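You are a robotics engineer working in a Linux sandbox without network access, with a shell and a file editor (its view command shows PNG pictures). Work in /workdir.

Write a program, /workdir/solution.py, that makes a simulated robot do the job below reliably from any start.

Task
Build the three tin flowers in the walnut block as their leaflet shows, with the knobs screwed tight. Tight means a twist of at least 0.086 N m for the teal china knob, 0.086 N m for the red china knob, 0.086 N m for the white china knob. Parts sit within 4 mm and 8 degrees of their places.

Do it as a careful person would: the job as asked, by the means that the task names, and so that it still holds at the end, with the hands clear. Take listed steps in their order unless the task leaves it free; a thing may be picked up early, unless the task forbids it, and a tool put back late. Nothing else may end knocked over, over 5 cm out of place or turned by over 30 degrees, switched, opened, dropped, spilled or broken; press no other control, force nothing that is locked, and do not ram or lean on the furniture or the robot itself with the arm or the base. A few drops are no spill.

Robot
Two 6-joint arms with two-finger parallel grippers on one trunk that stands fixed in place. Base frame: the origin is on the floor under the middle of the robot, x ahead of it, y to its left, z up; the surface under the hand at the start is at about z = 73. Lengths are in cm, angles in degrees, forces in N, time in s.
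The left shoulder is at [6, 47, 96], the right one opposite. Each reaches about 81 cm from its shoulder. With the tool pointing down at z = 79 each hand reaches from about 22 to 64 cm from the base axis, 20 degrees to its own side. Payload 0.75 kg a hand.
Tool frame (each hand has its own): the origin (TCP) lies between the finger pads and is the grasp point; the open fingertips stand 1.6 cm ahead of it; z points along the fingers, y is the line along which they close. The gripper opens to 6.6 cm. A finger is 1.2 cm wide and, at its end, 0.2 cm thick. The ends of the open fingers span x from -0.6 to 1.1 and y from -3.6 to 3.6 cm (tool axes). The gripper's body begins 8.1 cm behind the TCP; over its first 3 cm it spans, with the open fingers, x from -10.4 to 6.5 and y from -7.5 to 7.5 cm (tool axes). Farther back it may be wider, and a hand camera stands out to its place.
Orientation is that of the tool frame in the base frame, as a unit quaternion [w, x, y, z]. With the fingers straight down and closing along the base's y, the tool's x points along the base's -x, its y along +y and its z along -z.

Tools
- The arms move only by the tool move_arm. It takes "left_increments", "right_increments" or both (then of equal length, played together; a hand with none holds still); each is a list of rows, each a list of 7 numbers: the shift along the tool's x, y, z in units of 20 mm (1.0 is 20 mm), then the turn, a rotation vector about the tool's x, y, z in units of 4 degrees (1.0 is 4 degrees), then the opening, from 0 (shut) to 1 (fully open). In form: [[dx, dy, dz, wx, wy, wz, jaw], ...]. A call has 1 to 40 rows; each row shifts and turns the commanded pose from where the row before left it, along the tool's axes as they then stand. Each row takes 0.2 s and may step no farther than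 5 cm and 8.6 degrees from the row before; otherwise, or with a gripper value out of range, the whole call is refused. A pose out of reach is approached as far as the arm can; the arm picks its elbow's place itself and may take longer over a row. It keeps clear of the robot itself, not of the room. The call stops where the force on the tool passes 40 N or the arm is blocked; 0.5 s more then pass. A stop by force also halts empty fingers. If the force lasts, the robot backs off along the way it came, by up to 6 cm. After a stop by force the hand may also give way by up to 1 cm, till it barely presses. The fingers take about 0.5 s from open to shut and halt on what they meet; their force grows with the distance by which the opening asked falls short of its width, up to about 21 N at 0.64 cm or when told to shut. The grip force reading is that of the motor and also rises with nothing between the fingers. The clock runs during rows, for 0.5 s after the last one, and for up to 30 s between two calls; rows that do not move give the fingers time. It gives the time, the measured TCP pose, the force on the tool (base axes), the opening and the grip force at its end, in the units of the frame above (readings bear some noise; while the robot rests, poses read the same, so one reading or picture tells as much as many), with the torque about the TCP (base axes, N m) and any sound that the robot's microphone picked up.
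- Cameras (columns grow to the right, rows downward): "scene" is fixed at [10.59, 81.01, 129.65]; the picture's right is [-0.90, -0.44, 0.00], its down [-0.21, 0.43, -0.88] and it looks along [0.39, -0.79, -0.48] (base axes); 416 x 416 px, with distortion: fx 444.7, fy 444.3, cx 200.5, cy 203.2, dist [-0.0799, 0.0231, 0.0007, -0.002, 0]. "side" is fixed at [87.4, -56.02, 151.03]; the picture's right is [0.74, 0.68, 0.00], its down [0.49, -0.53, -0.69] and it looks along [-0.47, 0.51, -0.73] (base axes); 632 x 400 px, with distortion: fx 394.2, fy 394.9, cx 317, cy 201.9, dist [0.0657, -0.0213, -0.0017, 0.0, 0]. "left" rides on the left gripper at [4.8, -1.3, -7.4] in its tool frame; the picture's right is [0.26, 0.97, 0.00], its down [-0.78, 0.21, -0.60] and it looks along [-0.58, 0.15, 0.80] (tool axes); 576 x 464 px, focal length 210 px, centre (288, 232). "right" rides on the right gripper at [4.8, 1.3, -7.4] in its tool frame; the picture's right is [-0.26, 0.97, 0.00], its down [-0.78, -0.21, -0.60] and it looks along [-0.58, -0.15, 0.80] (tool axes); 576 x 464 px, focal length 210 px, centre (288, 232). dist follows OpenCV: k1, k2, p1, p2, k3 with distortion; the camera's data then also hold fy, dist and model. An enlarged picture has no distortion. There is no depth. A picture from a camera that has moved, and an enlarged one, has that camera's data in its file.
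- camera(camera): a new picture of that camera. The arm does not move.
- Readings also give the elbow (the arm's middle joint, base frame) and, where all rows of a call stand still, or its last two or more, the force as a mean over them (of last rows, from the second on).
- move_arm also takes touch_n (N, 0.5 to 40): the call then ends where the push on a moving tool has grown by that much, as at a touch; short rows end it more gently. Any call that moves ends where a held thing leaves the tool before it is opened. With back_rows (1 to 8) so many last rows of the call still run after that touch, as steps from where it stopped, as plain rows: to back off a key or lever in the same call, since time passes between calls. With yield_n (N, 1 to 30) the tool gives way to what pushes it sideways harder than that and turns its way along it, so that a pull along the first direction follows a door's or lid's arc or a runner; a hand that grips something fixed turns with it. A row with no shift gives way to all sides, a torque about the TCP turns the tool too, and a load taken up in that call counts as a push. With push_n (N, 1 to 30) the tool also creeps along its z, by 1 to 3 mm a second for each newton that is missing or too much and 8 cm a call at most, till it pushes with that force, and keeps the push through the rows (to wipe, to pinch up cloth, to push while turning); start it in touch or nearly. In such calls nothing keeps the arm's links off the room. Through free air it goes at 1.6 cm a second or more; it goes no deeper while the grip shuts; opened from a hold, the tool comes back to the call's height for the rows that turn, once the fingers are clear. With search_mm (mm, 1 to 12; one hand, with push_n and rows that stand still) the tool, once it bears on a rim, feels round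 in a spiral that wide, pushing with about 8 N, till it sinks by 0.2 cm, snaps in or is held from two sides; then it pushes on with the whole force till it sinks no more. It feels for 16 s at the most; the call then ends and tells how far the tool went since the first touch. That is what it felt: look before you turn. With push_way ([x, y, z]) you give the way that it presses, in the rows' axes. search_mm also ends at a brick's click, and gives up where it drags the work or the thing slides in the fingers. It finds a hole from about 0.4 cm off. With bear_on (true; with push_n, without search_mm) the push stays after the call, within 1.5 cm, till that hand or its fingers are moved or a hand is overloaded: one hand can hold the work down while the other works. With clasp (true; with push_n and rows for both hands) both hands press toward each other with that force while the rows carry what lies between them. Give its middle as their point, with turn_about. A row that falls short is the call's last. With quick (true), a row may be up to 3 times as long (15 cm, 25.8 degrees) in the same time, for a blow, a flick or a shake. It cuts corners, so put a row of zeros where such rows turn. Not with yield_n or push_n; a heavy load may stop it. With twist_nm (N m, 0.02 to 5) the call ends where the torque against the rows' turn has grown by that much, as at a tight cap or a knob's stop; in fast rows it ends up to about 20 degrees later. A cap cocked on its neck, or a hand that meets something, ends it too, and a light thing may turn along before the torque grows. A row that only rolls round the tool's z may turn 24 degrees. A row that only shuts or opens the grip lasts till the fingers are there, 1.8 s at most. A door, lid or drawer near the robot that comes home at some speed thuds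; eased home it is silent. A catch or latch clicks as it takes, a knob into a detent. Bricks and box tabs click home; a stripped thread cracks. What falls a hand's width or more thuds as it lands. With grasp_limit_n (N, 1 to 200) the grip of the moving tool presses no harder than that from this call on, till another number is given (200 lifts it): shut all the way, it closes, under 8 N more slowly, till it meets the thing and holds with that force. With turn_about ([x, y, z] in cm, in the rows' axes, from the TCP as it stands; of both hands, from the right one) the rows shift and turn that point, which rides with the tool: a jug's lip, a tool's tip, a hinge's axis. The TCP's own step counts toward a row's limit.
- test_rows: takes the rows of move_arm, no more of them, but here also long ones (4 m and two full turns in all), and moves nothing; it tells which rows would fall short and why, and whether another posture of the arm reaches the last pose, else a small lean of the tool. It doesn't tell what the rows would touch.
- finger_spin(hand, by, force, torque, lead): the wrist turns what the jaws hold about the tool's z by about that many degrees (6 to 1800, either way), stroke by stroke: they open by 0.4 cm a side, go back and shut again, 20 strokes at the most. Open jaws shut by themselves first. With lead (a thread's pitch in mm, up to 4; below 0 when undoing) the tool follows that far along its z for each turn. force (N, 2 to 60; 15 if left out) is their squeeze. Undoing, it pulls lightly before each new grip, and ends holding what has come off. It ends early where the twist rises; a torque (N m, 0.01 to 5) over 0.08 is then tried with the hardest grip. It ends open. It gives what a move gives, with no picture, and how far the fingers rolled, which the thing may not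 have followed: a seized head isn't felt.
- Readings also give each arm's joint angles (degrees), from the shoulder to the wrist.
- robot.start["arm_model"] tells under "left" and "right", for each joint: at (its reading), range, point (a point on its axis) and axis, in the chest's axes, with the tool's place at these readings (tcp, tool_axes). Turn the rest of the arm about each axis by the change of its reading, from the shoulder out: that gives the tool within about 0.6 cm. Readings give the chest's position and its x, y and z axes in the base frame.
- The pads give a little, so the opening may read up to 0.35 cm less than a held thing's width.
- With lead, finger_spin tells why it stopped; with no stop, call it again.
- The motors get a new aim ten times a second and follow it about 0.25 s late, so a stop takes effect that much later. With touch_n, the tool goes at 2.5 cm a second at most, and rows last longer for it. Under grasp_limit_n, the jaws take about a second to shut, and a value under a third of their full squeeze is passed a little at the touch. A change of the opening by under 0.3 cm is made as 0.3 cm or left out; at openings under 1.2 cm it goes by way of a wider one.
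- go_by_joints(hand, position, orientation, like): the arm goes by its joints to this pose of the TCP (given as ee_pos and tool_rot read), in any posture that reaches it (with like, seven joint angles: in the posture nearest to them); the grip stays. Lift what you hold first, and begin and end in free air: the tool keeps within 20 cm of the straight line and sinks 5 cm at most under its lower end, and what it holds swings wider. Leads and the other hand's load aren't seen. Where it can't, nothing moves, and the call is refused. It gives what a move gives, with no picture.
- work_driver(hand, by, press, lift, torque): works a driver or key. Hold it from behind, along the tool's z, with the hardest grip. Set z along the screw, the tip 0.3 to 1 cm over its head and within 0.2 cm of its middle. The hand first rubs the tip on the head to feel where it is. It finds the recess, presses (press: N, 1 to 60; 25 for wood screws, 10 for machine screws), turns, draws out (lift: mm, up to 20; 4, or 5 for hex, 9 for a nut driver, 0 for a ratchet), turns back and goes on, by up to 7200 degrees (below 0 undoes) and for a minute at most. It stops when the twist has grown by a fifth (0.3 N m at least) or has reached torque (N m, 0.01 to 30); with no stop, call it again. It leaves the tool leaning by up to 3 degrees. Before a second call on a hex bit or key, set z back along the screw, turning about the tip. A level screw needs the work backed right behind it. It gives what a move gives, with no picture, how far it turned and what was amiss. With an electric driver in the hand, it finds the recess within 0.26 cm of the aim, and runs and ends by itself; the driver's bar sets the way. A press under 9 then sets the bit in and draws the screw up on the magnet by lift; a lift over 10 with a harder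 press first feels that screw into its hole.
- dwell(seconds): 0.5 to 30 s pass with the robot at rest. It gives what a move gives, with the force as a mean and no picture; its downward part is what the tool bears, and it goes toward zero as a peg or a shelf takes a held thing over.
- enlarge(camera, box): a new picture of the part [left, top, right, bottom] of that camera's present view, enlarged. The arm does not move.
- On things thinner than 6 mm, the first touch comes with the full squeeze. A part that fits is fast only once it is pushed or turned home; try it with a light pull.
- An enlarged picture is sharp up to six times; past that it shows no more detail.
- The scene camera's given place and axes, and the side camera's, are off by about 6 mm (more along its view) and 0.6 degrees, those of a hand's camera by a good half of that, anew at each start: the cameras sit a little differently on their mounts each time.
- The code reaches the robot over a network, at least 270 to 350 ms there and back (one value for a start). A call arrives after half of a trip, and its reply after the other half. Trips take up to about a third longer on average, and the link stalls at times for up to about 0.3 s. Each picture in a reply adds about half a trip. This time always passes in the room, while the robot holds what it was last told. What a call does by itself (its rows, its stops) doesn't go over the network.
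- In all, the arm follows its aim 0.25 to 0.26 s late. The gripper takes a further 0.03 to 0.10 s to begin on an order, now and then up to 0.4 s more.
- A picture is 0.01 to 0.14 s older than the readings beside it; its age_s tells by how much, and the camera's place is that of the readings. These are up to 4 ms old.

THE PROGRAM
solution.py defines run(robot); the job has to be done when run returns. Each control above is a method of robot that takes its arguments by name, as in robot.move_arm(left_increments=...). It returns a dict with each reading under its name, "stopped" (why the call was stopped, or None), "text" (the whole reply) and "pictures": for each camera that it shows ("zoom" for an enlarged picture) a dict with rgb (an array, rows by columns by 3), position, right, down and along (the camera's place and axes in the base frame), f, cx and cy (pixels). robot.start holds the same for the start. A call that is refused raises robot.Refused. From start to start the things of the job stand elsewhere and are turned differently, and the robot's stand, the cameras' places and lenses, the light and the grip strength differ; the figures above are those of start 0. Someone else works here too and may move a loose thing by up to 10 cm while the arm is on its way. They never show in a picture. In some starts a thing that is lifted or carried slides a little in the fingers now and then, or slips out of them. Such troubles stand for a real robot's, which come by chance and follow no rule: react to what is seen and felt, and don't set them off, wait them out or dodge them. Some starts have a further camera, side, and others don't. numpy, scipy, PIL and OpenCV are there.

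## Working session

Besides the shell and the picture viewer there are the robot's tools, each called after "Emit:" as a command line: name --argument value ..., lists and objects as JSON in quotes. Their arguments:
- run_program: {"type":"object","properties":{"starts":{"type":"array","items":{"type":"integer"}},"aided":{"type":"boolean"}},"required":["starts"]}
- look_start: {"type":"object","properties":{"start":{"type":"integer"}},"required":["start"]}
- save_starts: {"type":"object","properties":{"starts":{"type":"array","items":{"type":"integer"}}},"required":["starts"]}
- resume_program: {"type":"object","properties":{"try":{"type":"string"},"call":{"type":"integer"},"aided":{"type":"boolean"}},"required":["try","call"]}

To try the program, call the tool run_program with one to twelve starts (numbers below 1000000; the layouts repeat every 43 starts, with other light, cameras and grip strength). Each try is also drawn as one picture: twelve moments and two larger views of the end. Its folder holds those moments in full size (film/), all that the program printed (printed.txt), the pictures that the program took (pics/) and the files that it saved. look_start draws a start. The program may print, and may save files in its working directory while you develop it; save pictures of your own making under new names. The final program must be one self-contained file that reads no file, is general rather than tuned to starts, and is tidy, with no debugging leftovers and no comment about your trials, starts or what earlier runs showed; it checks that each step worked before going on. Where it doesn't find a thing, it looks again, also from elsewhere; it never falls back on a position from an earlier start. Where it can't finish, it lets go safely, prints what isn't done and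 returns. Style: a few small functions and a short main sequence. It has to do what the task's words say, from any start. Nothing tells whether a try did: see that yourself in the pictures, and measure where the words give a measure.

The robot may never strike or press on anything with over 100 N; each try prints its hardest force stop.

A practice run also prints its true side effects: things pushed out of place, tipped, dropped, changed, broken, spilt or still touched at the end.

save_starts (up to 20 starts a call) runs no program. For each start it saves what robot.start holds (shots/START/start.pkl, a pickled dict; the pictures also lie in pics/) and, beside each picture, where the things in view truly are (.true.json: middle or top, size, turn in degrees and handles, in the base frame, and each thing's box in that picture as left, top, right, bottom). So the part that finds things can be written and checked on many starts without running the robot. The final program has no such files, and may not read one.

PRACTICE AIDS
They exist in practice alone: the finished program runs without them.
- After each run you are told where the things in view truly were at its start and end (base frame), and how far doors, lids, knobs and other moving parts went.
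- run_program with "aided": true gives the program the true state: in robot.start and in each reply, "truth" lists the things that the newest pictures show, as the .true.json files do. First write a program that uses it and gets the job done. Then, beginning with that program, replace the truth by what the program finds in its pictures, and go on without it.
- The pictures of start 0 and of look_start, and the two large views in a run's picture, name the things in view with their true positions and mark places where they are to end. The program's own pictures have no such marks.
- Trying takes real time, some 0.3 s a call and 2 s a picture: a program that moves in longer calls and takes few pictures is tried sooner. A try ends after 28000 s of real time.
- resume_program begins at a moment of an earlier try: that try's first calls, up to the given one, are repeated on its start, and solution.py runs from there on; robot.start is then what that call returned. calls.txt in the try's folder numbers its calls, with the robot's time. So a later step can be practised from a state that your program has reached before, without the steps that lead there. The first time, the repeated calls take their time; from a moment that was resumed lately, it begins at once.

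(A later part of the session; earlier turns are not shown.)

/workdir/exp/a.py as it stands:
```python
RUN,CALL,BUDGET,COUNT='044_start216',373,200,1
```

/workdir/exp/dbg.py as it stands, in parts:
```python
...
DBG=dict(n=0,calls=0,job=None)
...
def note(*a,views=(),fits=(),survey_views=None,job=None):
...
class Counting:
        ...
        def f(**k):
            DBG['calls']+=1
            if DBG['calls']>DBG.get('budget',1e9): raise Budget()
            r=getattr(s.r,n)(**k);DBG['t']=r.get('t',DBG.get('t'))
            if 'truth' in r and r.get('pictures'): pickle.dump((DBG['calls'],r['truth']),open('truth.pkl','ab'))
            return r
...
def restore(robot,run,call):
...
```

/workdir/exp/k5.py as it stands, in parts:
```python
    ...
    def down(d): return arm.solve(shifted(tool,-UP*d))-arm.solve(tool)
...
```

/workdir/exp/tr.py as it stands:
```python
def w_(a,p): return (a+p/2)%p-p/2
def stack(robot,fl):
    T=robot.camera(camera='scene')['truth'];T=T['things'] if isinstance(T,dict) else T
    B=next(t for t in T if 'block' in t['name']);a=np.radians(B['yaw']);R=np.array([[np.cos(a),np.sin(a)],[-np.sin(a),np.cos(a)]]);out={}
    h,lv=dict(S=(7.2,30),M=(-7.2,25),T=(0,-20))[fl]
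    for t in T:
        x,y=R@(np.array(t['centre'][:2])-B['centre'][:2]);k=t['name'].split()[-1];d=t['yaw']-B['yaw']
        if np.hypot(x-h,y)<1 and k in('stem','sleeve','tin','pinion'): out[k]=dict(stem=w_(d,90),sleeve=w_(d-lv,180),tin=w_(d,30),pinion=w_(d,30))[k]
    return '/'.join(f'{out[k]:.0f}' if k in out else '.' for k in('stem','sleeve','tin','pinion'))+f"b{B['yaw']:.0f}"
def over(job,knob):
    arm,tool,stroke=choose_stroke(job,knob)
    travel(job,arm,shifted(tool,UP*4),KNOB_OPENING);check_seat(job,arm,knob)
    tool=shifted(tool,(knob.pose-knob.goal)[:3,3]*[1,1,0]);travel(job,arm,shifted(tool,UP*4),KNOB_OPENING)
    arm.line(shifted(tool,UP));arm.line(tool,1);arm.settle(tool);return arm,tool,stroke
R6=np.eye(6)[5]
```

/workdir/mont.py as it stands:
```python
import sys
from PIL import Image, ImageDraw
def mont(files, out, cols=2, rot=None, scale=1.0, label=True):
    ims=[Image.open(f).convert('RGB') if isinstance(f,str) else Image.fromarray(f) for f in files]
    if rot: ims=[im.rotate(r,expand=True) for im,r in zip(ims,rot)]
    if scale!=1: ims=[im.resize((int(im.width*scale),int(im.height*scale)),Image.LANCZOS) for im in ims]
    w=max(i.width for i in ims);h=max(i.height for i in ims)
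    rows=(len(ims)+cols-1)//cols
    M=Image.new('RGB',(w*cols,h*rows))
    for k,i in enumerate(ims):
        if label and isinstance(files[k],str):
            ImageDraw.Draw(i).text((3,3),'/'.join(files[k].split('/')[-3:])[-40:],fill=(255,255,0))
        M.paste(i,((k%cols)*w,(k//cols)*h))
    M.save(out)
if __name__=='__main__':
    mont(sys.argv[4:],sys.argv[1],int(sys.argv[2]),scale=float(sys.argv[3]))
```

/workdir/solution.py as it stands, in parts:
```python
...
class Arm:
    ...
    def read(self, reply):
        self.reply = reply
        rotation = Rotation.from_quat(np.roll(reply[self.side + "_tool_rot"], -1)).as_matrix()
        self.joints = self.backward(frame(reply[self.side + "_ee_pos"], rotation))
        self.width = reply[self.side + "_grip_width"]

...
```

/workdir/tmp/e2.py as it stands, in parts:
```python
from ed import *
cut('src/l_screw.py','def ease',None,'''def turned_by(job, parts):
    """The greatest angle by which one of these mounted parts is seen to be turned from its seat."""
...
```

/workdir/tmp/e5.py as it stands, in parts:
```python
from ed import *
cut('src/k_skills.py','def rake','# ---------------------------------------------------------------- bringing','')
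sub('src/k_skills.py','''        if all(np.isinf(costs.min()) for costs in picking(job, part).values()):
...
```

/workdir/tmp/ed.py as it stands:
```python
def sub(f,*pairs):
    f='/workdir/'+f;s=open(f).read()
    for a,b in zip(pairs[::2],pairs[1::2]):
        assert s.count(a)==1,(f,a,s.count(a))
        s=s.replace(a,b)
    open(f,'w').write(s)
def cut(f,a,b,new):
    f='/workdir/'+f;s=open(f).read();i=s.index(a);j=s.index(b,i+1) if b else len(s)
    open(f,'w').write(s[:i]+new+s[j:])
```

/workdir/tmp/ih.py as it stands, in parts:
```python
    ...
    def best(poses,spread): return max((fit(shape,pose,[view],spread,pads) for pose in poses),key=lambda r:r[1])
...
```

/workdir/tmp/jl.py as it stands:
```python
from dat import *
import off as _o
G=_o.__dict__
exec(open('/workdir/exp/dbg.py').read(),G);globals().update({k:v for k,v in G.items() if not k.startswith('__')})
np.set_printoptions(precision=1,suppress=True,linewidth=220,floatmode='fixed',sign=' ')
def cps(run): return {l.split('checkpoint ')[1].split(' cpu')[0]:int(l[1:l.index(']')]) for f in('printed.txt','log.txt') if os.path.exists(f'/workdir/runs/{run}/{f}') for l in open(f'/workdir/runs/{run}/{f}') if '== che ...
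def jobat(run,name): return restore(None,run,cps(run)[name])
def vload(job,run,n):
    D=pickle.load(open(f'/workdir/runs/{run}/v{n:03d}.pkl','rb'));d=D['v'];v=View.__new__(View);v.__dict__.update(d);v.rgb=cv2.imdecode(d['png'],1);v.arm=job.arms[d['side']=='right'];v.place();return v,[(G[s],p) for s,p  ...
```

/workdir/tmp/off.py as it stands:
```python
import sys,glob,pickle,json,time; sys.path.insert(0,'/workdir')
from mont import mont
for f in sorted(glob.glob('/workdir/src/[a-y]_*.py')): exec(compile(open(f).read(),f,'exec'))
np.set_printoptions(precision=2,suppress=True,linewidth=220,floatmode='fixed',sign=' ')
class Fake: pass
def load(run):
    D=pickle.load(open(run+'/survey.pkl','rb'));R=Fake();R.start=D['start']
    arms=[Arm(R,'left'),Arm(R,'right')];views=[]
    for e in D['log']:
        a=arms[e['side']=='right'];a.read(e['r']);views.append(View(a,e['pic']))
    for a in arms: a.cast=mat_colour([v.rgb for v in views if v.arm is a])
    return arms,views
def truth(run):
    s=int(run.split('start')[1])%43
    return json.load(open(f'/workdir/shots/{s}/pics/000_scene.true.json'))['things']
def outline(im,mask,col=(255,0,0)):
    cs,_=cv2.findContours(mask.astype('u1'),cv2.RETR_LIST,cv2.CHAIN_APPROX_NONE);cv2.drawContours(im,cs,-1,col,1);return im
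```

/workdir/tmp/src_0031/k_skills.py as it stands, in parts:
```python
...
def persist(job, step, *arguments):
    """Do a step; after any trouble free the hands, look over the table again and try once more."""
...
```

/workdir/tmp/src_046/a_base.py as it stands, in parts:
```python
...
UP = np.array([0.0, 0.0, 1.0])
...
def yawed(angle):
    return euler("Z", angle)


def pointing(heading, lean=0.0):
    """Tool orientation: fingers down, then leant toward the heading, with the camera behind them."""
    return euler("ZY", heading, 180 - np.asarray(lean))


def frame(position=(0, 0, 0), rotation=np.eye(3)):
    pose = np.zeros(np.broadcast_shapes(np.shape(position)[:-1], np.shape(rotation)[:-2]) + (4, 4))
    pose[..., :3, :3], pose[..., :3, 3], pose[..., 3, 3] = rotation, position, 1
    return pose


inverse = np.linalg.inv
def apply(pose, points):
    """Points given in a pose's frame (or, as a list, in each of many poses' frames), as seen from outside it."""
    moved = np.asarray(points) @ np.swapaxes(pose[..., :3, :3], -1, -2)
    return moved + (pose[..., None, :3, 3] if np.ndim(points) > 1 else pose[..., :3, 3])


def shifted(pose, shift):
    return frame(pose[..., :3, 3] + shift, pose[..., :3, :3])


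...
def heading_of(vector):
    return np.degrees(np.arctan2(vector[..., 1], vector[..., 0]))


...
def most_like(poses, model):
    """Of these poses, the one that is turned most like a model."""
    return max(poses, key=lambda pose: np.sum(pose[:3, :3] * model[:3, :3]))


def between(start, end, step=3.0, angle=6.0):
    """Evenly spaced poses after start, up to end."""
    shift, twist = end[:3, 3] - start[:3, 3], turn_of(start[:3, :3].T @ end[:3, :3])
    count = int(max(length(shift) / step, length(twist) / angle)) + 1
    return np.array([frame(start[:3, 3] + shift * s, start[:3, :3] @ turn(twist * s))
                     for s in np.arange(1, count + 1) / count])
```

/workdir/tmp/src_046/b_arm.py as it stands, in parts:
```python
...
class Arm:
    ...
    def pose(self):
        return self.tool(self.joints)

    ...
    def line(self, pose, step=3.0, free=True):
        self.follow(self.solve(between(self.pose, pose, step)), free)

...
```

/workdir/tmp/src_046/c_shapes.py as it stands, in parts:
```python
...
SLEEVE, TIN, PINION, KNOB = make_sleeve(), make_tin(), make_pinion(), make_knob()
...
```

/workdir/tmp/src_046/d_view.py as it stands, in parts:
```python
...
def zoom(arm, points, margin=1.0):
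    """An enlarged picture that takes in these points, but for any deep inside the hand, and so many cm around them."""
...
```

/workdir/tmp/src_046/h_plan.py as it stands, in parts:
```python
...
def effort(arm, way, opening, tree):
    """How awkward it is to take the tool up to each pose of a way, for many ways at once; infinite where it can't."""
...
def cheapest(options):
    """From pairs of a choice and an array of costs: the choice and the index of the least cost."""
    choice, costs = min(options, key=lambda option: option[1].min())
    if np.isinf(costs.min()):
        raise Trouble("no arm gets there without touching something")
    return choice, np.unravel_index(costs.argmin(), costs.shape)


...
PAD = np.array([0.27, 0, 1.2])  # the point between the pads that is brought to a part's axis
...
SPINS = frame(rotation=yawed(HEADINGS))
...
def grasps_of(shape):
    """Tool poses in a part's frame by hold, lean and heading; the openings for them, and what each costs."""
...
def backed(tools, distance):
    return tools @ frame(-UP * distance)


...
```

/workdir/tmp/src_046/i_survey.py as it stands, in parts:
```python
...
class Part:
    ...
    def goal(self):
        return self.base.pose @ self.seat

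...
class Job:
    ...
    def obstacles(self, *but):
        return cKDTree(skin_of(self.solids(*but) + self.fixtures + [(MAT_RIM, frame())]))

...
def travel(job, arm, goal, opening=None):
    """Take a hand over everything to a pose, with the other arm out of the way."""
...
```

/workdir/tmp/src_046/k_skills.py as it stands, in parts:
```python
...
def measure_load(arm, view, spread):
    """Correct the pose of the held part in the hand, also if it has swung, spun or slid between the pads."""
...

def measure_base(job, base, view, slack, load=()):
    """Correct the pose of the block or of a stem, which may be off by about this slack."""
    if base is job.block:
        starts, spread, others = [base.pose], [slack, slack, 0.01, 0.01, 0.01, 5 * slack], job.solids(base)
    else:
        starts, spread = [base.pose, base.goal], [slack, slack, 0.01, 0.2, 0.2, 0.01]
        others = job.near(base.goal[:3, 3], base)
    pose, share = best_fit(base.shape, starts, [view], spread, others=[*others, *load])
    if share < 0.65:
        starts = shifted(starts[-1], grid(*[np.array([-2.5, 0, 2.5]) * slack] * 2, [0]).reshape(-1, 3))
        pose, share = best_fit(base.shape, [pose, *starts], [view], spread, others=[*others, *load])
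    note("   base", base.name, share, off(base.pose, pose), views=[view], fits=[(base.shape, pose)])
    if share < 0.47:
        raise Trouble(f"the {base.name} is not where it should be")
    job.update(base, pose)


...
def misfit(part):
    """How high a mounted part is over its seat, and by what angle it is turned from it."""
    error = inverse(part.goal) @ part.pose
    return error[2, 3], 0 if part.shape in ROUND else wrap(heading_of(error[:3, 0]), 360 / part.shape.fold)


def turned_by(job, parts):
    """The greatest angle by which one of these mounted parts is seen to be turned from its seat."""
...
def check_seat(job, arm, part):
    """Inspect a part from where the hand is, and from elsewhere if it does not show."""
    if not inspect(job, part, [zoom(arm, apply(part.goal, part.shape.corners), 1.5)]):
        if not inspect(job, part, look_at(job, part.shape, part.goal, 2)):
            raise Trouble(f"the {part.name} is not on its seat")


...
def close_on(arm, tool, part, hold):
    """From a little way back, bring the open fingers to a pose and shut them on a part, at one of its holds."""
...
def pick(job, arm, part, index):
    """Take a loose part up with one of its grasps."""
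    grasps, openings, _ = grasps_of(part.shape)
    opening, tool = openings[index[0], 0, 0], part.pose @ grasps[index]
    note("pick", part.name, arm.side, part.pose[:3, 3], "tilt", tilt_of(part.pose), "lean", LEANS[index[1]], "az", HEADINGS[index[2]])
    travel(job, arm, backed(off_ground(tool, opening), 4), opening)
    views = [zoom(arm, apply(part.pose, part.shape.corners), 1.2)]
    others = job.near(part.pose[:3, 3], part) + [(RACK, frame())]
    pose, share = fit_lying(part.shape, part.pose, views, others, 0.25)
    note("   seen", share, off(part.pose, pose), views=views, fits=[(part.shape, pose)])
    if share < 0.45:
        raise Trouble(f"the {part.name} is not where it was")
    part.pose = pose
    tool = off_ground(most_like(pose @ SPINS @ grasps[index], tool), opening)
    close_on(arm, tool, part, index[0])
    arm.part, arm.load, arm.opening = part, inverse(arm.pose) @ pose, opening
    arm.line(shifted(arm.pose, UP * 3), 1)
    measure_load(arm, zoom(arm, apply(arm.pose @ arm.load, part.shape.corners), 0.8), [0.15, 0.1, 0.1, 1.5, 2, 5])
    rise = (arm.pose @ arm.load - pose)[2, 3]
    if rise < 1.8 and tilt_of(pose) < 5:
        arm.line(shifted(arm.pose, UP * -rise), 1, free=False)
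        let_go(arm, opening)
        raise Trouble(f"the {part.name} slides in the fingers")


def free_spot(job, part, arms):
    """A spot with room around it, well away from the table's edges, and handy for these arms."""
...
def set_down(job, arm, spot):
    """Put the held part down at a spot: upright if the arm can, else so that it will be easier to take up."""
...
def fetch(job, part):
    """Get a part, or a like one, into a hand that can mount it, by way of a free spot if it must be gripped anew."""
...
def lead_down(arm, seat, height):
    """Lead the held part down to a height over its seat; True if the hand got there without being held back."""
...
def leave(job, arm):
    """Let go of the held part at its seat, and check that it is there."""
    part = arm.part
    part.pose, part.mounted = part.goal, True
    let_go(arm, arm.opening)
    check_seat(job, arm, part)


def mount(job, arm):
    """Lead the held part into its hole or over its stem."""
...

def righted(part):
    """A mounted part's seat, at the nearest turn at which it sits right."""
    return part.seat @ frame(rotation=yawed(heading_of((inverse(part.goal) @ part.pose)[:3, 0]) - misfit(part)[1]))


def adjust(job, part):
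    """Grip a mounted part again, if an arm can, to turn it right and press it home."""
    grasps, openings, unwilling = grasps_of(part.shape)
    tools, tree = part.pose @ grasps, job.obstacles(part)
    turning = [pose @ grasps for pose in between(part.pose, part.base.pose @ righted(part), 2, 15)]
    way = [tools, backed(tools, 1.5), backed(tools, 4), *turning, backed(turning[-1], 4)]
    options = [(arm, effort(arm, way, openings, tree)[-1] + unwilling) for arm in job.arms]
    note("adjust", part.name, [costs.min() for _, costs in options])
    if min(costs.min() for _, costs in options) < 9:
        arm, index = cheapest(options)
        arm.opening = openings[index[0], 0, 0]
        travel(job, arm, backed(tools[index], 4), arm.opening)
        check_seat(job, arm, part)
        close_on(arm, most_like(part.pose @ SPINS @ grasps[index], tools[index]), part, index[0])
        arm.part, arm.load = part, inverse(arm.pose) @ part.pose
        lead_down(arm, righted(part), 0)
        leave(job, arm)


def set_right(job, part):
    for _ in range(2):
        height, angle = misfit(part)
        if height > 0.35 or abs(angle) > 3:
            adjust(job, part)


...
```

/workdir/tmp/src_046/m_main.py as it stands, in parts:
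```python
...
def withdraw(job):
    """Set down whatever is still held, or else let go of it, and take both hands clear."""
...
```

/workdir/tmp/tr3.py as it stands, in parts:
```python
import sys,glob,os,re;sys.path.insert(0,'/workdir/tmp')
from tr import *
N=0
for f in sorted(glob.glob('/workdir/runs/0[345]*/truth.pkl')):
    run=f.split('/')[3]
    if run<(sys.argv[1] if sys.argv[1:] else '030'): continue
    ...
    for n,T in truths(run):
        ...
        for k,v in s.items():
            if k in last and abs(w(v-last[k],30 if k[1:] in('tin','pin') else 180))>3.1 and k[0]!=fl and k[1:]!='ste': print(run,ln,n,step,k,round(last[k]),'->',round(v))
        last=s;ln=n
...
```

```bash
cd /workdir/tmp; export OMP_NUM_THREADS=1; grep -A8 "def pointing" ../src/a_base.py; cat > cb.py <<'E'
from jl import *
for R in (2.5,2.7):
  LL=np.array([15,22.5,30,37.5,45,52.5])
  G_=SPINS[::12,None,None]@frame([R,0,0.06+.52*R],pointing(np.array([[180],[0]]),LL*np.array([[1],[-1]])))@frame(-PAD)
  if R==2.5: print(G_.shape,G_[0,:,4,:3,2],G_[0,:,4,:3,0])
  for run in sys.argv[1:]:
    job=jobat(run,"tall flower's pinion");out=''
    for s in [p for p in job.parts if p.shape is SLEEVE]:
        tree=job.obstacles(s);out+=' | '+s.name[0]
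        for a in(-26,10,55):
            p0=s.goal@frame(rotation=yawed(a));turning=[p@G_ for p in(p0,*between(p0,s.goal,2,10))]
            way=[backed(turning[0],4),backed(turning[0],2),*turning,backed(turning[-1],2),backed(turning[-1],4)]
            c=np.array([np.maximum(effort(arm,way,3.0,tree)[-1],effort(arm,turning,1.5,tree)[-1]) for arm in job.arms]);i=np.unravel_index(c.argmin(),c.shape)
            out+=' %.1f(%s%d%+.0f)'%(c.min(),'lr'[i[0]],i[1],LL[i[3]]*(1-2*i[2]))
    print(R,run[-3:],'%4.0f'%heading_of(job.block.pose[:3,0]),out,flush=True)
E
python3 cb.py 046_start308 046_start235 046_start301 046_start303 046_start305 046_start316 044_start280 044_start216 044_start241 044_start238
```

```text
def pointing(heading, lean=0.0):
    """Tool orientation: fingers down, then leant toward the heading, with the camera behind them."""
    return euler("ZY", heading, 180 - np.asarray(lean))


def frame(position=(0, 0, 0), rotation=np.eye(3)):
    pose = np.zeros(np.broadcast_shapes(np.shape(position)[:-1], np.shape(rotation)[:-2]) + (4, 4))
    pose[..., :3, :3], pose[..., :3, 3], pose[..., 3, 3] = rotation, position, 1
    return pose
(2, 2, 6, 4, 4) [[-0.7  0.0 -0.7]
 [-0.7  0.0 -0.7]] [[ 0.7 -0.0 -0.7]
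 [-0.7  0.0  0.7]]
2.5 308   89  | s inf(l0+15) inf(l0+15) inf(l0+15) | m 1.0(r1-30) 1.0(r1-30) 1.1(r1-30) | t inf(l0+15) inf(l0+15) inf(l0+15)
2.5 235   93  | s inf(l0+15) inf(l0+15) inf(l0+15) | m 1.1(r1-38) 1.1(r1-38) 1.2(r1-30) | t inf(l0+15) inf(l0+15) inf(l0+15)
2.5 301  -89  | s 3.3(r0-52) 3.0(r0-52) inf(l0+15) | m inf(l0+15) inf(l0+15) inf(l0+15) | t inf(l0+15) inf(l0+15) inf(l0+15)
2.5 303  -90  | s 2.9(r0-52) 2.8(r0-52) inf(l0+15) | m inf(l0+15) inf(l0+15) inf(l0+15) | t inf(l0+15) inf(l0+15) inf(l0+15)
2.5 305  -89  | s 2.7(r0-52) 2.6(r0-52) 4.4(r0-30) | m inf(l0+15) inf(l0+15) inf(l0+15) | t inf(l0+15) inf(l0+15) inf(l0+15)
2.5 316  -91  | s 2.9(r0-52) 2.9(r0-52) inf(l0+15) | m 5.2(l1-22) inf(l0+15) inf(l0+15) | t inf(l0+15) inf(l0+15) inf(l0+15)
2.5 280  -89  | s 3.1(r0-52) 3.1(r0-52) inf(l0+15) | m inf(l0+15) inf(l0+15) inf(l0+15) | t inf(l0+15) inf(l0+15) inf(l0+15)
2.5 216   94  | s inf(l0+15) inf(l0+15) inf(l0+15) | m 1.1(r1-30) 1.1(r1-30) 1.3(r1-30) | t inf(l0+15) inf(l0+15) inf(l0+15)
2.5 241  -85  | s 2.8(r0-52) 2.7(r0-52) inf(l0+15) | m inf(l0+15) inf(l0+15) inf(l0+15) | t inf(l0+15) inf(l0+15) inf(l0+15)
2.5 238  -92  | s 2.8(r0-52) 2.7(r0-52) 4.5(r0-30) | m 5.3(l1-22) inf(l0+15) inf(l0+15) | t inf(l0+15) inf(l0+15) inf(l0+15)
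2.7 308   89  | s inf(l0+15) 4.5(l0-22) inf(l0+15) | m 0.7(r1-30) 0.7(r1-30) 0.8(r1-30) | t inf(l0+15) inf(l0+15) inf(l0+15)
2.7 235   93  | s inf(l0+15) 4.9(l0-22) 4.9(l0-22) | m 0.8(r1-30) 0.8(r1-30) 1.3(r1-30) | t inf(l0+15) inf(l0+15) inf(l0+15)
2.7 301  -89  | s 2.9(r0-52) 2.7(r0-52) 4.7(r0-30) | m inf(l0+15) inf(l0+15) inf(l0+15) | t inf(l0+15) inf(l0+15) inf(l0+15)
2.7 303  -90  | s 2.6(r0-52) 2.6(r0-52) 4.2(r0-30) | m inf(l0+15) inf(l0+15) inf(l0+15) | t inf(l0+15) inf(l0+15) inf(l0+15)
2.7 305  -89  | s 2.5(r0-52) 2.4(r0-45) 3.7(r0-30) | m inf(l0+15) inf(l0+15) inf(l0+15) | t inf(l0+15) inf(l0+15) inf(l0+15)
2.7 316  -91  | s 2.6(r0-52) 2.7(r0-52) inf(l0+15) | m 4.0(l1-22) inf(l0+15) inf(l0+15) | t inf(l0+15) inf(l0+15) inf(l0+15)
2.7 280  -89  | s 2.7(r0-52) 2.9(r0-45) inf(l0+15) | m inf(l0+15) inf(l0+15) inf(l0+15) | t inf(l0+15) inf(l0+15) inf(l0+15)
2.7 216   94  | s inf(l0+15) inf(l0+15) inf(l0+15) | m 0.8(r1-30) 0.8(r1-30) 1.0(r1-30) | t inf(l0+15) inf(l0+15) inf(l0+15)
2.7 241  -85  | s 2.5(r0-52) 2.5(r0-52) inf(l0+15) | m inf(l0+15) inf(l0+15) inf(l0+15) | t inf(l0+15) inf(l0+15) inf(l0+15)
2.7 238  -92  | s 2.6(r0-52) 2.5(r0-45) 4.0(r0-30) | m 4.2(l1-22) inf(l0+15) inf(l0+15) | t inf(l0+15) inf(l0+15) inf(l0+15)
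```

```bash
cd /workdir/tmp; export OMP_NUM_THREADS=1; cat > cb.py <<'E'
from jl import *
LL=np.array([-22.5,-15,-7.5,0,7.5,15,22.5])
G_=frame(UP*1.7,pointing(np.array([[90],[-90]]),LL))@frame([-.27,0,-0.8])
for run in sys.argv[1:]:
    job=jobat(run,"tall flower's pinion");out=''
    for s in [p for p in job.parts if p.shape is SLEEVE][:2]:
        tree=job.obstacles(s);out+=' | '+s.name[0]
        for a in(-26,10,55):
            p0=s.goal@frame(rotation=yawed(a));turning=[p@G_ for p in(p0,*between(p0,s.goal,2,10))];best=[]
            for o in(-25,25):
                beside=p0@frame(rotation=yawed(o))@G_
                way=[beside,backed(beside,4),backed(beside,2),*turning,backed(turning[-1],2),backed(turning[-1],4)]
                best.append([effort(arm,way,6.6,tree)[-1] for arm in job.arms])
            c=np.array(best);i=np.unravel_index(c.argmin(),c.shape)
            out+=' %4.1f(%s%s%d%+3.0f)'%(c.min(),'-+'[i[0]],'lr'[i[1]],i[2],LL[i[3]])
    print(run[-3:],'%4.0f'%heading_of(job.block.pose[:3,0]),out,flush=True)
E
python3 cb.py 046_start308 046_start235 046_start301 046_start303 046_start305 046_start316 044_start280 044_start216 044_start241 044_start238
```

```text
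308   89  | s  inf(-l0-22)  1.1(+l0+15)  1.1(+l0+15) | m  inf(-l0-22)  1.1(+r1+22)  1.1(-r1+22)
235   93  | s  inf(-l0-22)  1.0(+l0+15)  1.1(-l0+15) | m  inf(-l0-22)  1.1(+r1+22)  1.1(+r1+22)
301  -89  | s  inf(-l0-22)  1.2(+r0+15)  1.2(+r0+15) | m  inf(-l0-22)  1.1(+l1+22)  1.1(-l1+22)
303  -90  | s  4.3(+r1-22)  1.2(+r0+15)  1.2(-r0+15) | m  inf(-l0-22)  0.9(+l1+22)  0.8(+l1+22)
305  -89  | s  inf(-l0-22)  1.4(+r0+15)  1.4(-r0+15) | m  inf(-l0-22)  0.8(+l1+22)  0.8(-l1+22)
316  -91  | s  inf(-l0-22)  1.1(+r0+15)  1.3(-r0+15) | m  inf(-l0-22)  1.1(+l1+22)  1.1(+l1+22)
280  -89  | s  inf(-l0-22)  1.2(+r0+15)  1.3(+r0+15) | m  inf(-l0-22)  0.9(+l1+22)  0.8(-l1+22)
216   94  | s  inf(-l0-22)  1.1(+l0+15)  1.3(+l0+15) | m  inf(-l0-22)  1.5(+r1+22)  1.6(+r1+22)
241  -85  | s  inf(-l0-22)  1.1(+r0+15)  1.2(-r0+15) | m  inf(-l0-22)  1.0(+l1+22)  1.0(-l1+22)
238  -92  | s  inf(-l0-22)  1.5(+r0+15)  1.5(-r0+15) | m  inf(-l0-22)  0.8(+l1+22)  0.8(-l1+22)
```

```bash
cd /workdir; sed -e 's/>3.1 and/>1.6 and/' tmp/tr3.py > tmp/tr4.py; python3 tmp/tr4.py 034 | grep -v -e squared -e "tin . *tin" | awk '{print}' | grep -v "pin " | cut -c1-100; sed -n '503,514p' runs/046_start308/calls.txt; R=runs/046_start308; python3 mont.py tmp/m.jpg 4 0.8 $R/v072.jpg $R/v073.jpg $R/v077.jpg $R/v078.jpg
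```

```text
035_start107 339 351 short flower's leaf sleeve Ssle 19 -> 14
035_start107 661 672 short flower's pinion Stin 14 -> -14
035_start110 529 537 tall flower's leaf sleeve Tsle 5 -> 7
035_start155 635 647 tall flower's leaf sleeve Tsle 11 -> 3
035_start90 475 486 short flower's pinion Stin 13 -> -15
035_start94 342 353 tall flower's leaf sleeve Tsle -2 -> 5
037_start216 601 603 short flower's pinion Ttin 6 -> 3
037_start220 528 530 white knob Ttin 6 -> 8
037_start235 319 329 middle flower's leaf sleeve Msle 13 -> 6
037_start235 480 483 short flower's pinion Ttin 7 -> 10
037_start242 459 469 short flower's leaf sleeve Ssle 21 -> 14
044_start216 362 373 tall flower's spindle Ssle 12 -> 67
044_start216 453 464 short flower's pinion Ssle 68 -> 70
044_start216 453 464 short flower's pinion Stin 12 -> 14
044_start266 290 298 short flower's leaf sleeve Ssle 17 -> 13
044_start266 497 506 tall flower's leaf sleeve Tsle 3 -> 5
044_start267 965 974 white knob Ttin 7 -> 11
044_start280 379 388 tall flower's spindle Ssle 10 -> -3
045_start216 379 389 ? Ssle 67 -> 12
046_start235 800 803 short flower's pinion Ttin 7 -> 11
046_start235 981 984 short flower's pinion Ttin 9 -> 11
046_start306 508 515 middle flower's pinion Mtin 6 -> 1
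046_start308 503 513 brass tin Ssle 12 -> -14
046_start308 577 579 short flower's pinion Ttin 6 -> 9
046_start308 579 590 short flower's pinion Ttin 9 -> 11
046_start314 484 496 short flower's leaf sleeve Ssle 5 -> 12
046_start314 728 730 white knob Ttin 7 -> 4
046_start316 515 517 white knob Ttin 6 -> 8
046_start316 517 528 white knob Ttin 8 -> 5
64 runs
503 1018.0 s enlarge
504 1020.1 s move_arm
505 1021.8 s move_arm
506 1023.5 s move_arm
507 1025.1 s move_arm
508 1026.7 s move_arm
509 1029.1 s move_arm
510 1031.3 s move_arm
511 1032.7 s move_arm
512 1034.6 s move_arm
513 1034.9 s enlarge
514 1041.8 s move_arm
```

View /workdir/tmp/m.jpg

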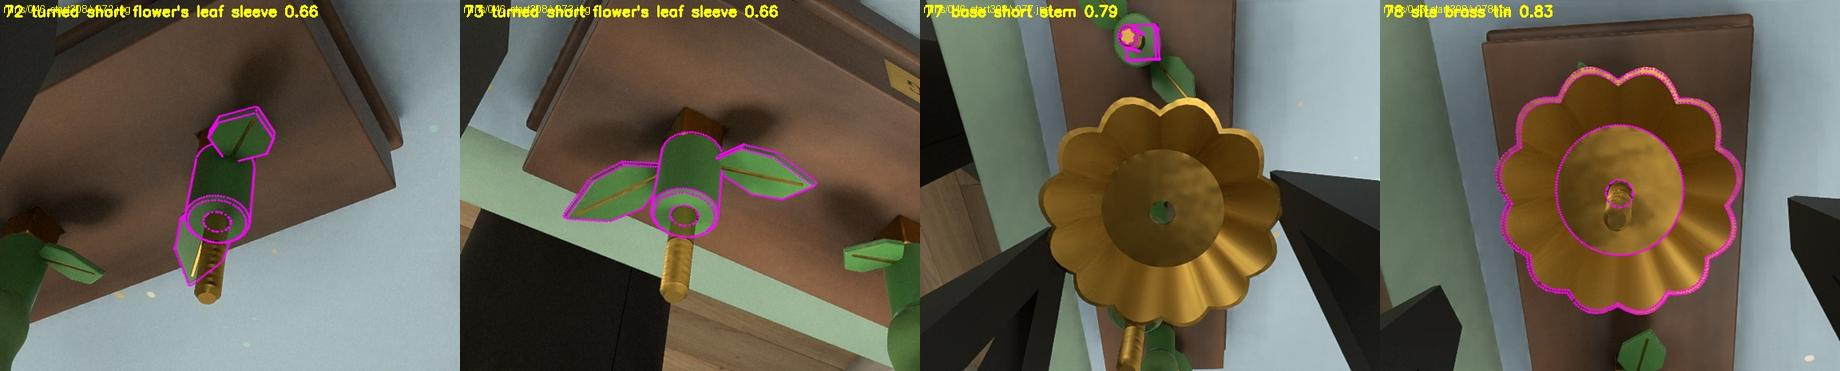

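```bash
cd /workdir; export OMP_NUM_THREADS=1; python3 - <<'E'
import sys;sys.path.insert(0,'tmp')
from ed import *
cut('src/k_skills.py','def righted(',None,'''# ---------------------------------------------------------------- putting a mounted part right

def righted(part):
    """A mounted part's seat, at the nearest turn at which it sits right."""
    return part.seat @ frame(rotation=yawed(heading_of((inverse(part.goal) @ part.pose)[:3, 0]) - misfit(part)[1]))


def regrip(job, part, onward):
    """Grip a mounted part again, with an arm that can take it on to a pose; gives that arm, if there is one."""
    grasps, openings, unwilling = grasps_of(part.shape)
    tools, tree = part.pose @ grasps, job.obstacles(part)
    way = [tools, backed(tools, 1.5), backed(tools, 4), *(pose @ grasps for pose in between(part.pose, onward, 2, 15))]
    options = [(arm, effort(arm, [*way, backed(way[-1], 4)], openings, tree)[-1] + unwilling) for arm in job.arms]
    note("regrip", part.name, [costs.min() for _, costs in options])
    if min(costs.min() for _, costs in options) < 9:
        arm, index = cheapest(options)
        arm.opening = openings[index[0], 0, 0]
        travel(job, arm, backed(tools[index], 4), arm.opening)
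        check_seat(job, arm, part)
        close_on(arm, most_like(part.pose @ SPINS @ grasps[index], tools[index]), part, index[0])
        arm.part, arm.load = part, inverse(arm.pose) @ part.pose
        return arm


def set_right(job, part):
    """Press a mounted part home and turn it right, if it needs that."""
    for _ in range(2):
        height, angle = misfit(part)
        if (height > 0.35 or abs(angle) > 3) and (arm := regrip(job, part, part.base.pose @ righted(part))):
            lead_down(arm, righted(part), 0)
            leave(job, arm)


def take_off(job, part):
    """Lift a mounted part off its stem, and set it down."""
    rise = UP * (part.entry + 1.5)
    if arm := regrip(job, part, shifted(part.pose, rise)):
        part.mounted = False
        arm.line(shifted(arm.pose, rise), 0.6, free=False)
        measure_load(arm, zoom(arm, apply(arm.pose @ arm.load, part.shape.corners), 0.8), [0.15, 0.1, 0.1, 1.5, 2, 5])
        set_down(job, arm, free_spot(job, part, [arm]))


def add_part(job, part):
    """Mount a part. Leaves that it covers are looked at before and after; if they have turned, it comes off again."""
    below = [other for other in job.parts if other.base is part.base and other.mounted and other is not part]
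    for _ in range(3):
        if below and below[-1].shape is SLEEVE and turned_by(job, below[-1:]) > 4.5:
            if part.mounted:
                take_off(job, part)
            set_right(job, below[-1])
        if part.mounted:
            break
        mount(job, fetch(job, part))
    set_right(job, part)
''')
sub('src/l_screw.py','            adjust(job, part)','            set_right(job, part)')
# one helper for the look at the load after lifting
sub('src/k_skills.py','''        measure_load(arm, zoom(arm, apply(arm.pose @ arm.load, part.shape.corners), 0.8), [0.15, 0.1, 0.1, 1.5, 2, 5])
        set_down''','''        look_at_load(arm)
        set_down''','''    measure_load(arm, zoom(arm, apply(arm.pose @ arm.load, part.shape.corners), 0.8), [0.15, 0.1, 0.1, 1.5, 2, 5])
''','''    look_at_load(arm)
''','def measure_base(','''def look_at_load(arm):
    view = zoom(arm, apply(arm.pose @ arm.load, arm.part.shape.corners), 0.8)
    measure_load(arm, view, [0.15, 0.1, 0.1, 1.5, 2, 5])


def measure_base(''')
open('exp/a.py','w').write('''RUN,CALL,BUDGET,COUNT='046_start308',433,700,3
def run(robot):
    robot=Counting(robot);job=restore(robot,RUN,CALL);DBG['budget']=CALL+BUDGET
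    try:
        for part in [p for p in job.parts if not p.mounted][:COUNT]:
            s=next(p for p in job.parts if p.base is part.base and p.shape is SLEEVE)
            s.lead-=26;set_right(job,s);s.lead+=26
            mount(job,fetch(job,part));note('--- now the remedy')
            persist(job,build,part)
    except (Trouble,Budget) as t: print('ended',t)
    DBG['budget']=1e9;withdraw(job)
''')
E
grep -n "adjust" src/*.py; python3 final.py; ./build.sh exp/dbg.py exp/q3.py exp/a.py; python3 -c "import solution"
```

```text
unused globals ['run']
unused attrs set() []
1908 lines; longest 120
```

Emit:
resume_program --try "046_start308" --call 433 --aided true

```text
start 308: the program ran to its end; ended at 1467 s after 280 calls; force stops 0; side effects: none; picture: runs/047_start308/film.png
truly, at the start (base frame, cm): walnut block middle [46.4, -16.4, 76.1], turned 7.0 degrees; middle stem middle [56.0, 21.0, 79.7], turned -90.0 degrees; leaf sleeve middle [38.0, 8.9, 75.3], turned -7.0 degrees; short green spindle middle [46.2, -7.1, 75.8], turned 123.0 degrees; copper tart tin middle [54.4, -29.0, 74.8], turned 25.0 degrees; dark pinion middle [41.6, -32.8, 74.8], turned -28.0 degrees; tall stem middle [56.0, 14.5, 81.3], turned -90.0 degrees; leaf sleeve middle [36.1, 19.9, 75.3], turned -13.0 degrees; long green spindle middle [43.1, 17.6, 77.4], turned 12.0 degrees; silver tart tin middle [32.0, -41.7, 74.8], turned -131.0 degrees; dark pinion middle [39.3, -40.4, 74.8], turned 147.0 degrees; short stem middle [56.0, 8.0, 78.1], turned -90.0 degrees; leaf sleeve middle [47.7, 28.9, 73.8], turned 174.0 degrees; brass tart tin middle [57.9, -39.7, 74.8], turned 158.0 degrees; dark pinion middle [48.5, -40.8, 74.8], turned 177.0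 degrees; teal china knob middle [47.8, -29.6, 75.3], turned 177.0 degrees
truly, at the end (base frame, cm): walnut block middle [33.7, -3.0, 76.1], turned 89.0 degrees; middle stem middle [33.6, -10.2, 81.3], turned -91.0 degrees; leaf sleeve middle [33.9, 4.2, 80.1], turned -49.0 degrees; short green spindle middle [33.6, -10.1, 82.8], turned 126.0 degrees; copper tart tin middle [54.4, -29.0, 74.8], turned 25.0 degrees; dark pinion middle [41.6, -32.8, 74.8], turned -28.0 degrees; tall stem middle [33.7, -3.0, 82.9], turned 179.0 degrees; leaf sleeve middle [33.6, -10.2, 80.1], turned 119.0 degrees; long green spindle middle [33.7, -3.0, 84.4], turned 27.0 degrees; silver tart tin middle [32.0, -41.7, 74.8], turned -131.0 degrees; dark pinion middle [39.3, -40.4, 74.8], turned 147.0 degrees; short stem middle [33.9, 4.2, 79.7], turned 179.0 degrees; leaf sleeve middle [33.7, -3.0, 80.1], turned 74.0 degrees; brass tart tin middle [33.9, 4.2, 81.8], turned -169.0 degrees; dark pinion middle [48.5, -40.8, 74.8], turned 177.0 degrees; teal china knob middle [47.8, -29.6, 75.3], turned 177.0 degrees
```

```bash
cd /workdir; cat runs/047_start308/log.txt | cut -c1-170 | grep -v -e '  at ' -e width -e above -e seen -e 'base ' ; python3 tmp/tr.py S 047_start308;python3 tmp/tr.py M 047_start308;python3 tmp/tr.py T 047_start308
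```

```text
[433] regrip middle flower's leaf sleeve (7.91 0.04) 
[436]    sits middle flower's leaf sleeve 0.80 (0.03 26.18)  #1
[445]    home [0.1  0.06 0.09] (0.00 -2.10 0.90) 1.48 [ 50.59  28.6   97.5    7.94  48.32 -45.38] 
[448]    sits middle flower's leaf sleeve 0.78 (0.08 -0.02)  #2
[448] fetch middle flower's spindle ((left True inf) (right True 0.00)) (0.74 0.00) 
[448] pick middle flower's spindle right [  1.71 -41.96  -1.2 ] tilt 0.00 lean 0.00 az 0 
[459]    held middle flower's spindle 0.86 d[-0.04 -0.04  0.02] r[-0.1  0.3  0.1]  #4
[459]    seat 0.00 release 0.00 heading 88.71 
[461]    held middle flower's spindle 0.82 d[-0.06  0.06  0.01] r[-0.   0.4  0.2]  #5
[465]    engage [-0.02 -0.03 -0.82] (0.30 0.60 -2.00) 1.81 
[466]    home [0.05 0.03 0.22] (0.50 0.60 2.20) 1.81 [ 52.59  28.65  90.49   1.76  60.27 -34.71] 
[469]    sits middle flower's spindle 0.80 (0.11 0)  #7
[469] --- now the remedy 
[473]    turned middle flower's leaf sleeve -26.32  #8 #9
[473] regrip middle flower's spindle (0.75 0.00) 
[475]    sits middle flower's spindle 0.79 (0.17 0)  #10
[483]    held middle flower's spindle 0.87 d[-0.1  -0.02  0.01] r[-0.4 -0.4 -0.1]  #11
[483] set down middle flower's spindle [ -6.6 -12.    0. ] 0.00 0.00 
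[487] regrip middle flower's leaf sleeve (7.94 0.04) 
[489]    sits middle flower's leaf sleeve 0.80 (0.09 -25.66)  #12
[498]    home [0.1  0.08 0.15] (7.00 6.50 4.00) 1.48 [ 50.08  30.17  94.34   9.46  52.79 -72.46] 
[501]    sits middle flower's leaf sleeve 0.80 (0.05 -0.24)  #13
[501] fetch middle flower's spindle ((left True inf) (right True 0.00)) (0.74 0.00) 
[501] pick middle flower's spindle right [ -6.6  -11.93   0.  ] tilt 0.00 lean 0.00 az 75 
[509]    held middle flower's spindle 0.87 d[ 0.02 -0.04  0.08] r[-0.3 -0.1  0.1]  #15
[509]    seat 0.00 release 0.00 heading 163.44 
[511]    held middle flower's spindle 0.83 d[-0.01 -0.01  0.01] r[0.1 0.  0. ]  #16
[517]    engage [ 0.04  0.02 -0.77] (-3.50 -3.80 -3.10) 1.79 
[518]    home [0.09 0.12 0.2 ] (0.10 1.80 -0.10) 1.79 [  53.13   29.1    89.88    1.11   61.14 -108.99] 
[521]    sits middle flower's spindle 0.81 (0.27 0)  #18
[525]    turned middle flower's leaf sleeve -0.75  #19 #20
[525] regrip tall flower's leaf sleeve (0.85 2.27) 
[528]    sits tall flower's leaf sleeve 0.79 (0.09 28.33)  #21
[533]    home [ 0.02 -0.    0.23] (-1.80 3.90 0.50) 1.48 [-51.23  49.57  63.14 -31.57  64.55  93.94] 
[536]    sits tall flower's leaf sleeve 0.81 (0.13 -0.37)  #22
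[536] fetch tall flower's spindle ((left True 0.37) (right True inf)) (0.18 0.00) 
[536] pick tall flower's spindle left [-0.89 27.61  0.05] tilt 0.09 lean -15.00 az 330 
[548]    held tall flower's spindle 0.83 d[0.1  0.01 0.06] r[ 0.6 -0.4  1.2]  #24
[548]    seat 0.19 release 0.00 heading 147.26 
[550]    held tall flower's spindle 0.75 d[-0.05 -0.04  0.02] r[ 0.1  0.1 -0.3]  #25
[557]    engage [ 0.02  0.05 -0.91] (9.00 -19.00 4.90) 1.67 
[558]    home [ 0.16 -0.16  0.27] (8.10 -16.90 3.30) 1.67 [-64.95  39.22  67.07  10.99  60.86 143.76] 
[561]    sits tall flower's spindle 0.77 (0.21 0)  #27
[561] --- now the remedy 
[565]    turned tall flower's leaf sleeve -26.63  #28 #29
[565] regrip tall flower's spindle (0.36 0.05) 
[568]    sits tall flower's spindle 0.67 (0.26 0)  #30
[574]    held tall flower's spindle 0.83 d[-0.08  0.08  0.04] r[-0.6  0.1  1.4]  #31
[574] set down tall flower's spindle [ 1.8 -4.8  0. ] 0.00 0.05 
[578] regrip tall flower's leaf sleeve (0.86 2.18) 
[581]    sits tall flower's leaf sleeve 0.83 (0.11 -26.52)  #32
[588]    home [ 0.06 -0.11  0.19] (2.30 -3.40 -0.80) 1.48 [-53.37  41.62  78.98 -32.77  44.18  73.56] 
[591]    sits tall flower's leaf sleeve 0.80 (0.09 -0.38)  #33
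[591] fetch tall flower's spindle ((left True inf) (right True 0.00)) (0.18 0.00) 
[591] pick tall flower's spindle right [ 1.85 -4.67 -0.  ] tilt 0.00 lean 0.00 az 0 
[602]    held tall flower's spindle 0.84 d[-0.09 -0.04  0.09] r[ 0.6 -0.1 -0.2]  #35
[602]    seat 0.00 release 0.00 heading 178.93 
[604]    held tall flower's spindle 0.78 d[-0.25  0.01  0.04] r[-0.1 -0.5 -0.3]  #36
[611]    engage [-0.08 -0.09 -0.79] (-4.80 -7.20 -4.70) 1.67 
[612]    home [0.15 0.22 0.3 ] (0.50 1.80 1.20) 1.67 [  57.44   36.54   70.01    1.27   71.9  -120.18] 
[615]    sits tall flower's spindle 0.78 (0.29 0)  #38
[621]    turned tall flower's leaf sleeve -0.46  #39 #40
[621] regrip short flower's leaf sleeve (0.05 3.56) 
[624]    sits short flower's leaf sleeve 0.79 (0.02 26.17)  #41
[632]    home [ 0.02 -0.01  0.12] (0.40 -0.40 0.00) 1.48 [-56.7   36.34  83.67  -1.63  52.05  20.04] 
[635]    sits short flower's leaf sleeve 0.79 (0.03 0.51)  #42
[635] fetch brass tin ((left True inf) (right True 0.29)) (0.00 0.24) 
[635] pick brass tin right [ 13.9  -29.73  -0.  ] tilt 0.19 lean -7.50 az 210 
[647]    held brass tin 0.84 d[ 0.03 -0.1   0.03] r[-0.1  0.   0.1]  #44
[647]    seat 0.91 release 0.00 heading -79.40 
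[649]    held brass tin 0.85 d[ 0.01 -0.11  0.01] r[-0.1  0.1  0.1]  #45
[656]    engage [-0.    0.01 -0.95] (2.90 6.00 0.50) 5.47 
[657]    home [-0.06  0.09  0.24] (-12.70 -20.10 -0.20) 5.47 [ 59.18  50.28  54.18   6.69  69.65 138.8 ] 
[660]    sits brass tin 0.84 (0.16 -0.27)  #47
[660] --- now the remedy 
[664]    turned short flower's leaf sleeve -25.27  #48 #49
[664] regrip brass tin (0.00 0.21) 
[667]    sits brass tin 0.86 (0.02 -0.26)  #50
[675]    held brass tin 0.83 d[0.   0.03 0.03] r[-0.1 -0.   0.1]  #51
[675] set down brass tin [-10.2  26.4   0. ] 0.00 0.00 
[679] regrip short flower's leaf sleeve (0.05 3.02) 
[681]    sits short flower's leaf sleeve 0.78 (0.00 -23.74)  #52
[687]    home [0.08 0.04 0.07] (-3.40 5.20 -0.80) 1.48 [-58.03  36.09  84.13   2.87  51.14  -9.98] 
[690]    sits short flower's leaf sleeve 0.76 (0.02 -0.16)  #53
[690] fetch brass tin ((left True 0.00) (right True inf)) (0.00 0.16) 
[690] pick brass tin left [-10.26  26.44   0.  ] tilt 0.00 lean 0.00 az 30 
[698]    held brass tin 0.87 d[ 0.04 -0.08  0.03] r[ 0.1 -0.   0.2]  #55
[698]    seat 0.00 release 0.00 heading -109.21 
[700]    held brass tin 0.85 d[-0.03  0.02  0.  ] r[-0.2 -0.3 -0. ]  #56
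[704]    engage [ 0.07 -0.12 -0.56] (1.50 -1.40 -1.30) 5.49 
[705]    home [-0.01 -0.05  0.21] (-3.90 6.20 -1.00) 5.49 [-58.01  39.55  74.04   1.45  65.46  51.1 ] 
[708]    sits brass tin 0.83 (0.05 -0.09)  #58
[712]    turned short flower's leaf sleeve -0.04  #59 #60
047_start308
[436]   0  12   .   . |[635]  -3 -14   .   . |[660]  -3 -13  11   . |[675]  -1 -12  12   . |[690]   0  12  12   . |
047_start308
[436]   0   5   .   . |[448]  -1 -21   .   . |[483]   0 -20   .   . |[501]   1   5   .   . |[521]   0   5   .   . |
047_start308
[436]   0   8   .   . |[536]   0 -21   .   . |[591]   0   5   .   . |
```

```bash
cd /workdir && cp -r src tmp/src_048 && python3 final.py && wc -l solution.py && head -60 solution.py
```

```text
unused globals ['run']
unused attrs set() []
1908 lines; longest 120
1908 solution.py
"""Builds the three tin flowers in the walnut block, as their leaflet shows.

The hand cameras are calibrated on the edges of mat and table, and each thing is found by fitting its shape to the
pictures. The block is slid to where the hands can work straight over it. Stems, leaf sleeves, spindles, tins, pinions
and knobs are then mounted in the leaflet's order, and each knob is turned till its twist stops the wrist. Every step
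is checked by sight or by touch; after any trouble the hands are freed, and the whole table is looked over again.
"""
from contextlib import suppress
from functools import cached_property, lru_cache
from operator import itemgetter

import cv2
import numpy as np
from scipy import ndimage
from scipy.spatial import cKDTree
from scipy.spatial.transform import Rotation

UP = np.array([0.0, 0.0, 1.0])


class Trouble(Exception):
    """A step did not work out."""


# ---------------------------------------------------------------- geometry (cm, degrees, 4 x 4 poses)

def turn(vector):
    """Rotation matrix of a rotation vector."""
    return cv2.Rodrigues(np.radians(np.asarray(vector, float)))[0]


def turn_of(matrix):
    return Rotation.from_matrix(matrix).as_rotvec(degrees=True)


def euler(axes, *angles):
    """Rotation matrices of turns about these axes, one after the other."""
    angles = np.stack(np.broadcast_arrays(*angles), -1)
    matrices = Rotation.from_euler(axes, angles.reshape(-1, len(axes)), degrees=True).as_matrix()
    return matrices.reshape(angles.shape[:-1] + (3, 3))


def yawed(angle):
    return euler("Z", angle)


def pointing(heading, lean=0.0):
    """Tool orientation: fingers down, then leant toward the heading, with the camera behind them."""
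    return euler("ZY", heading, 180 - np.asarray(lean))


def frame(position=(0, 0, 0), rotation=np.eye(3)):
    pose = np.zeros(np.broadcast_shapes(np.shape(position)[:-1], np.shape(rotation)[:-2]) + (4, 4))
    pose[..., :3, :3], pose[..., :3, 3], pose[..., 3, 3] = rotation, position, 1
    return pose


inverse = np.linalg.inv
```

```bash
cd /workdir && md5sum solution.py && grep -n "truth\|open(\|pickle\|note(" solution.py | head; python3 -c "import ast;ast.parse(open('solution.py').read());print('ok')"
```

```text
b686c8ab6e6086329271299a3289e631  solution.py
ok
```

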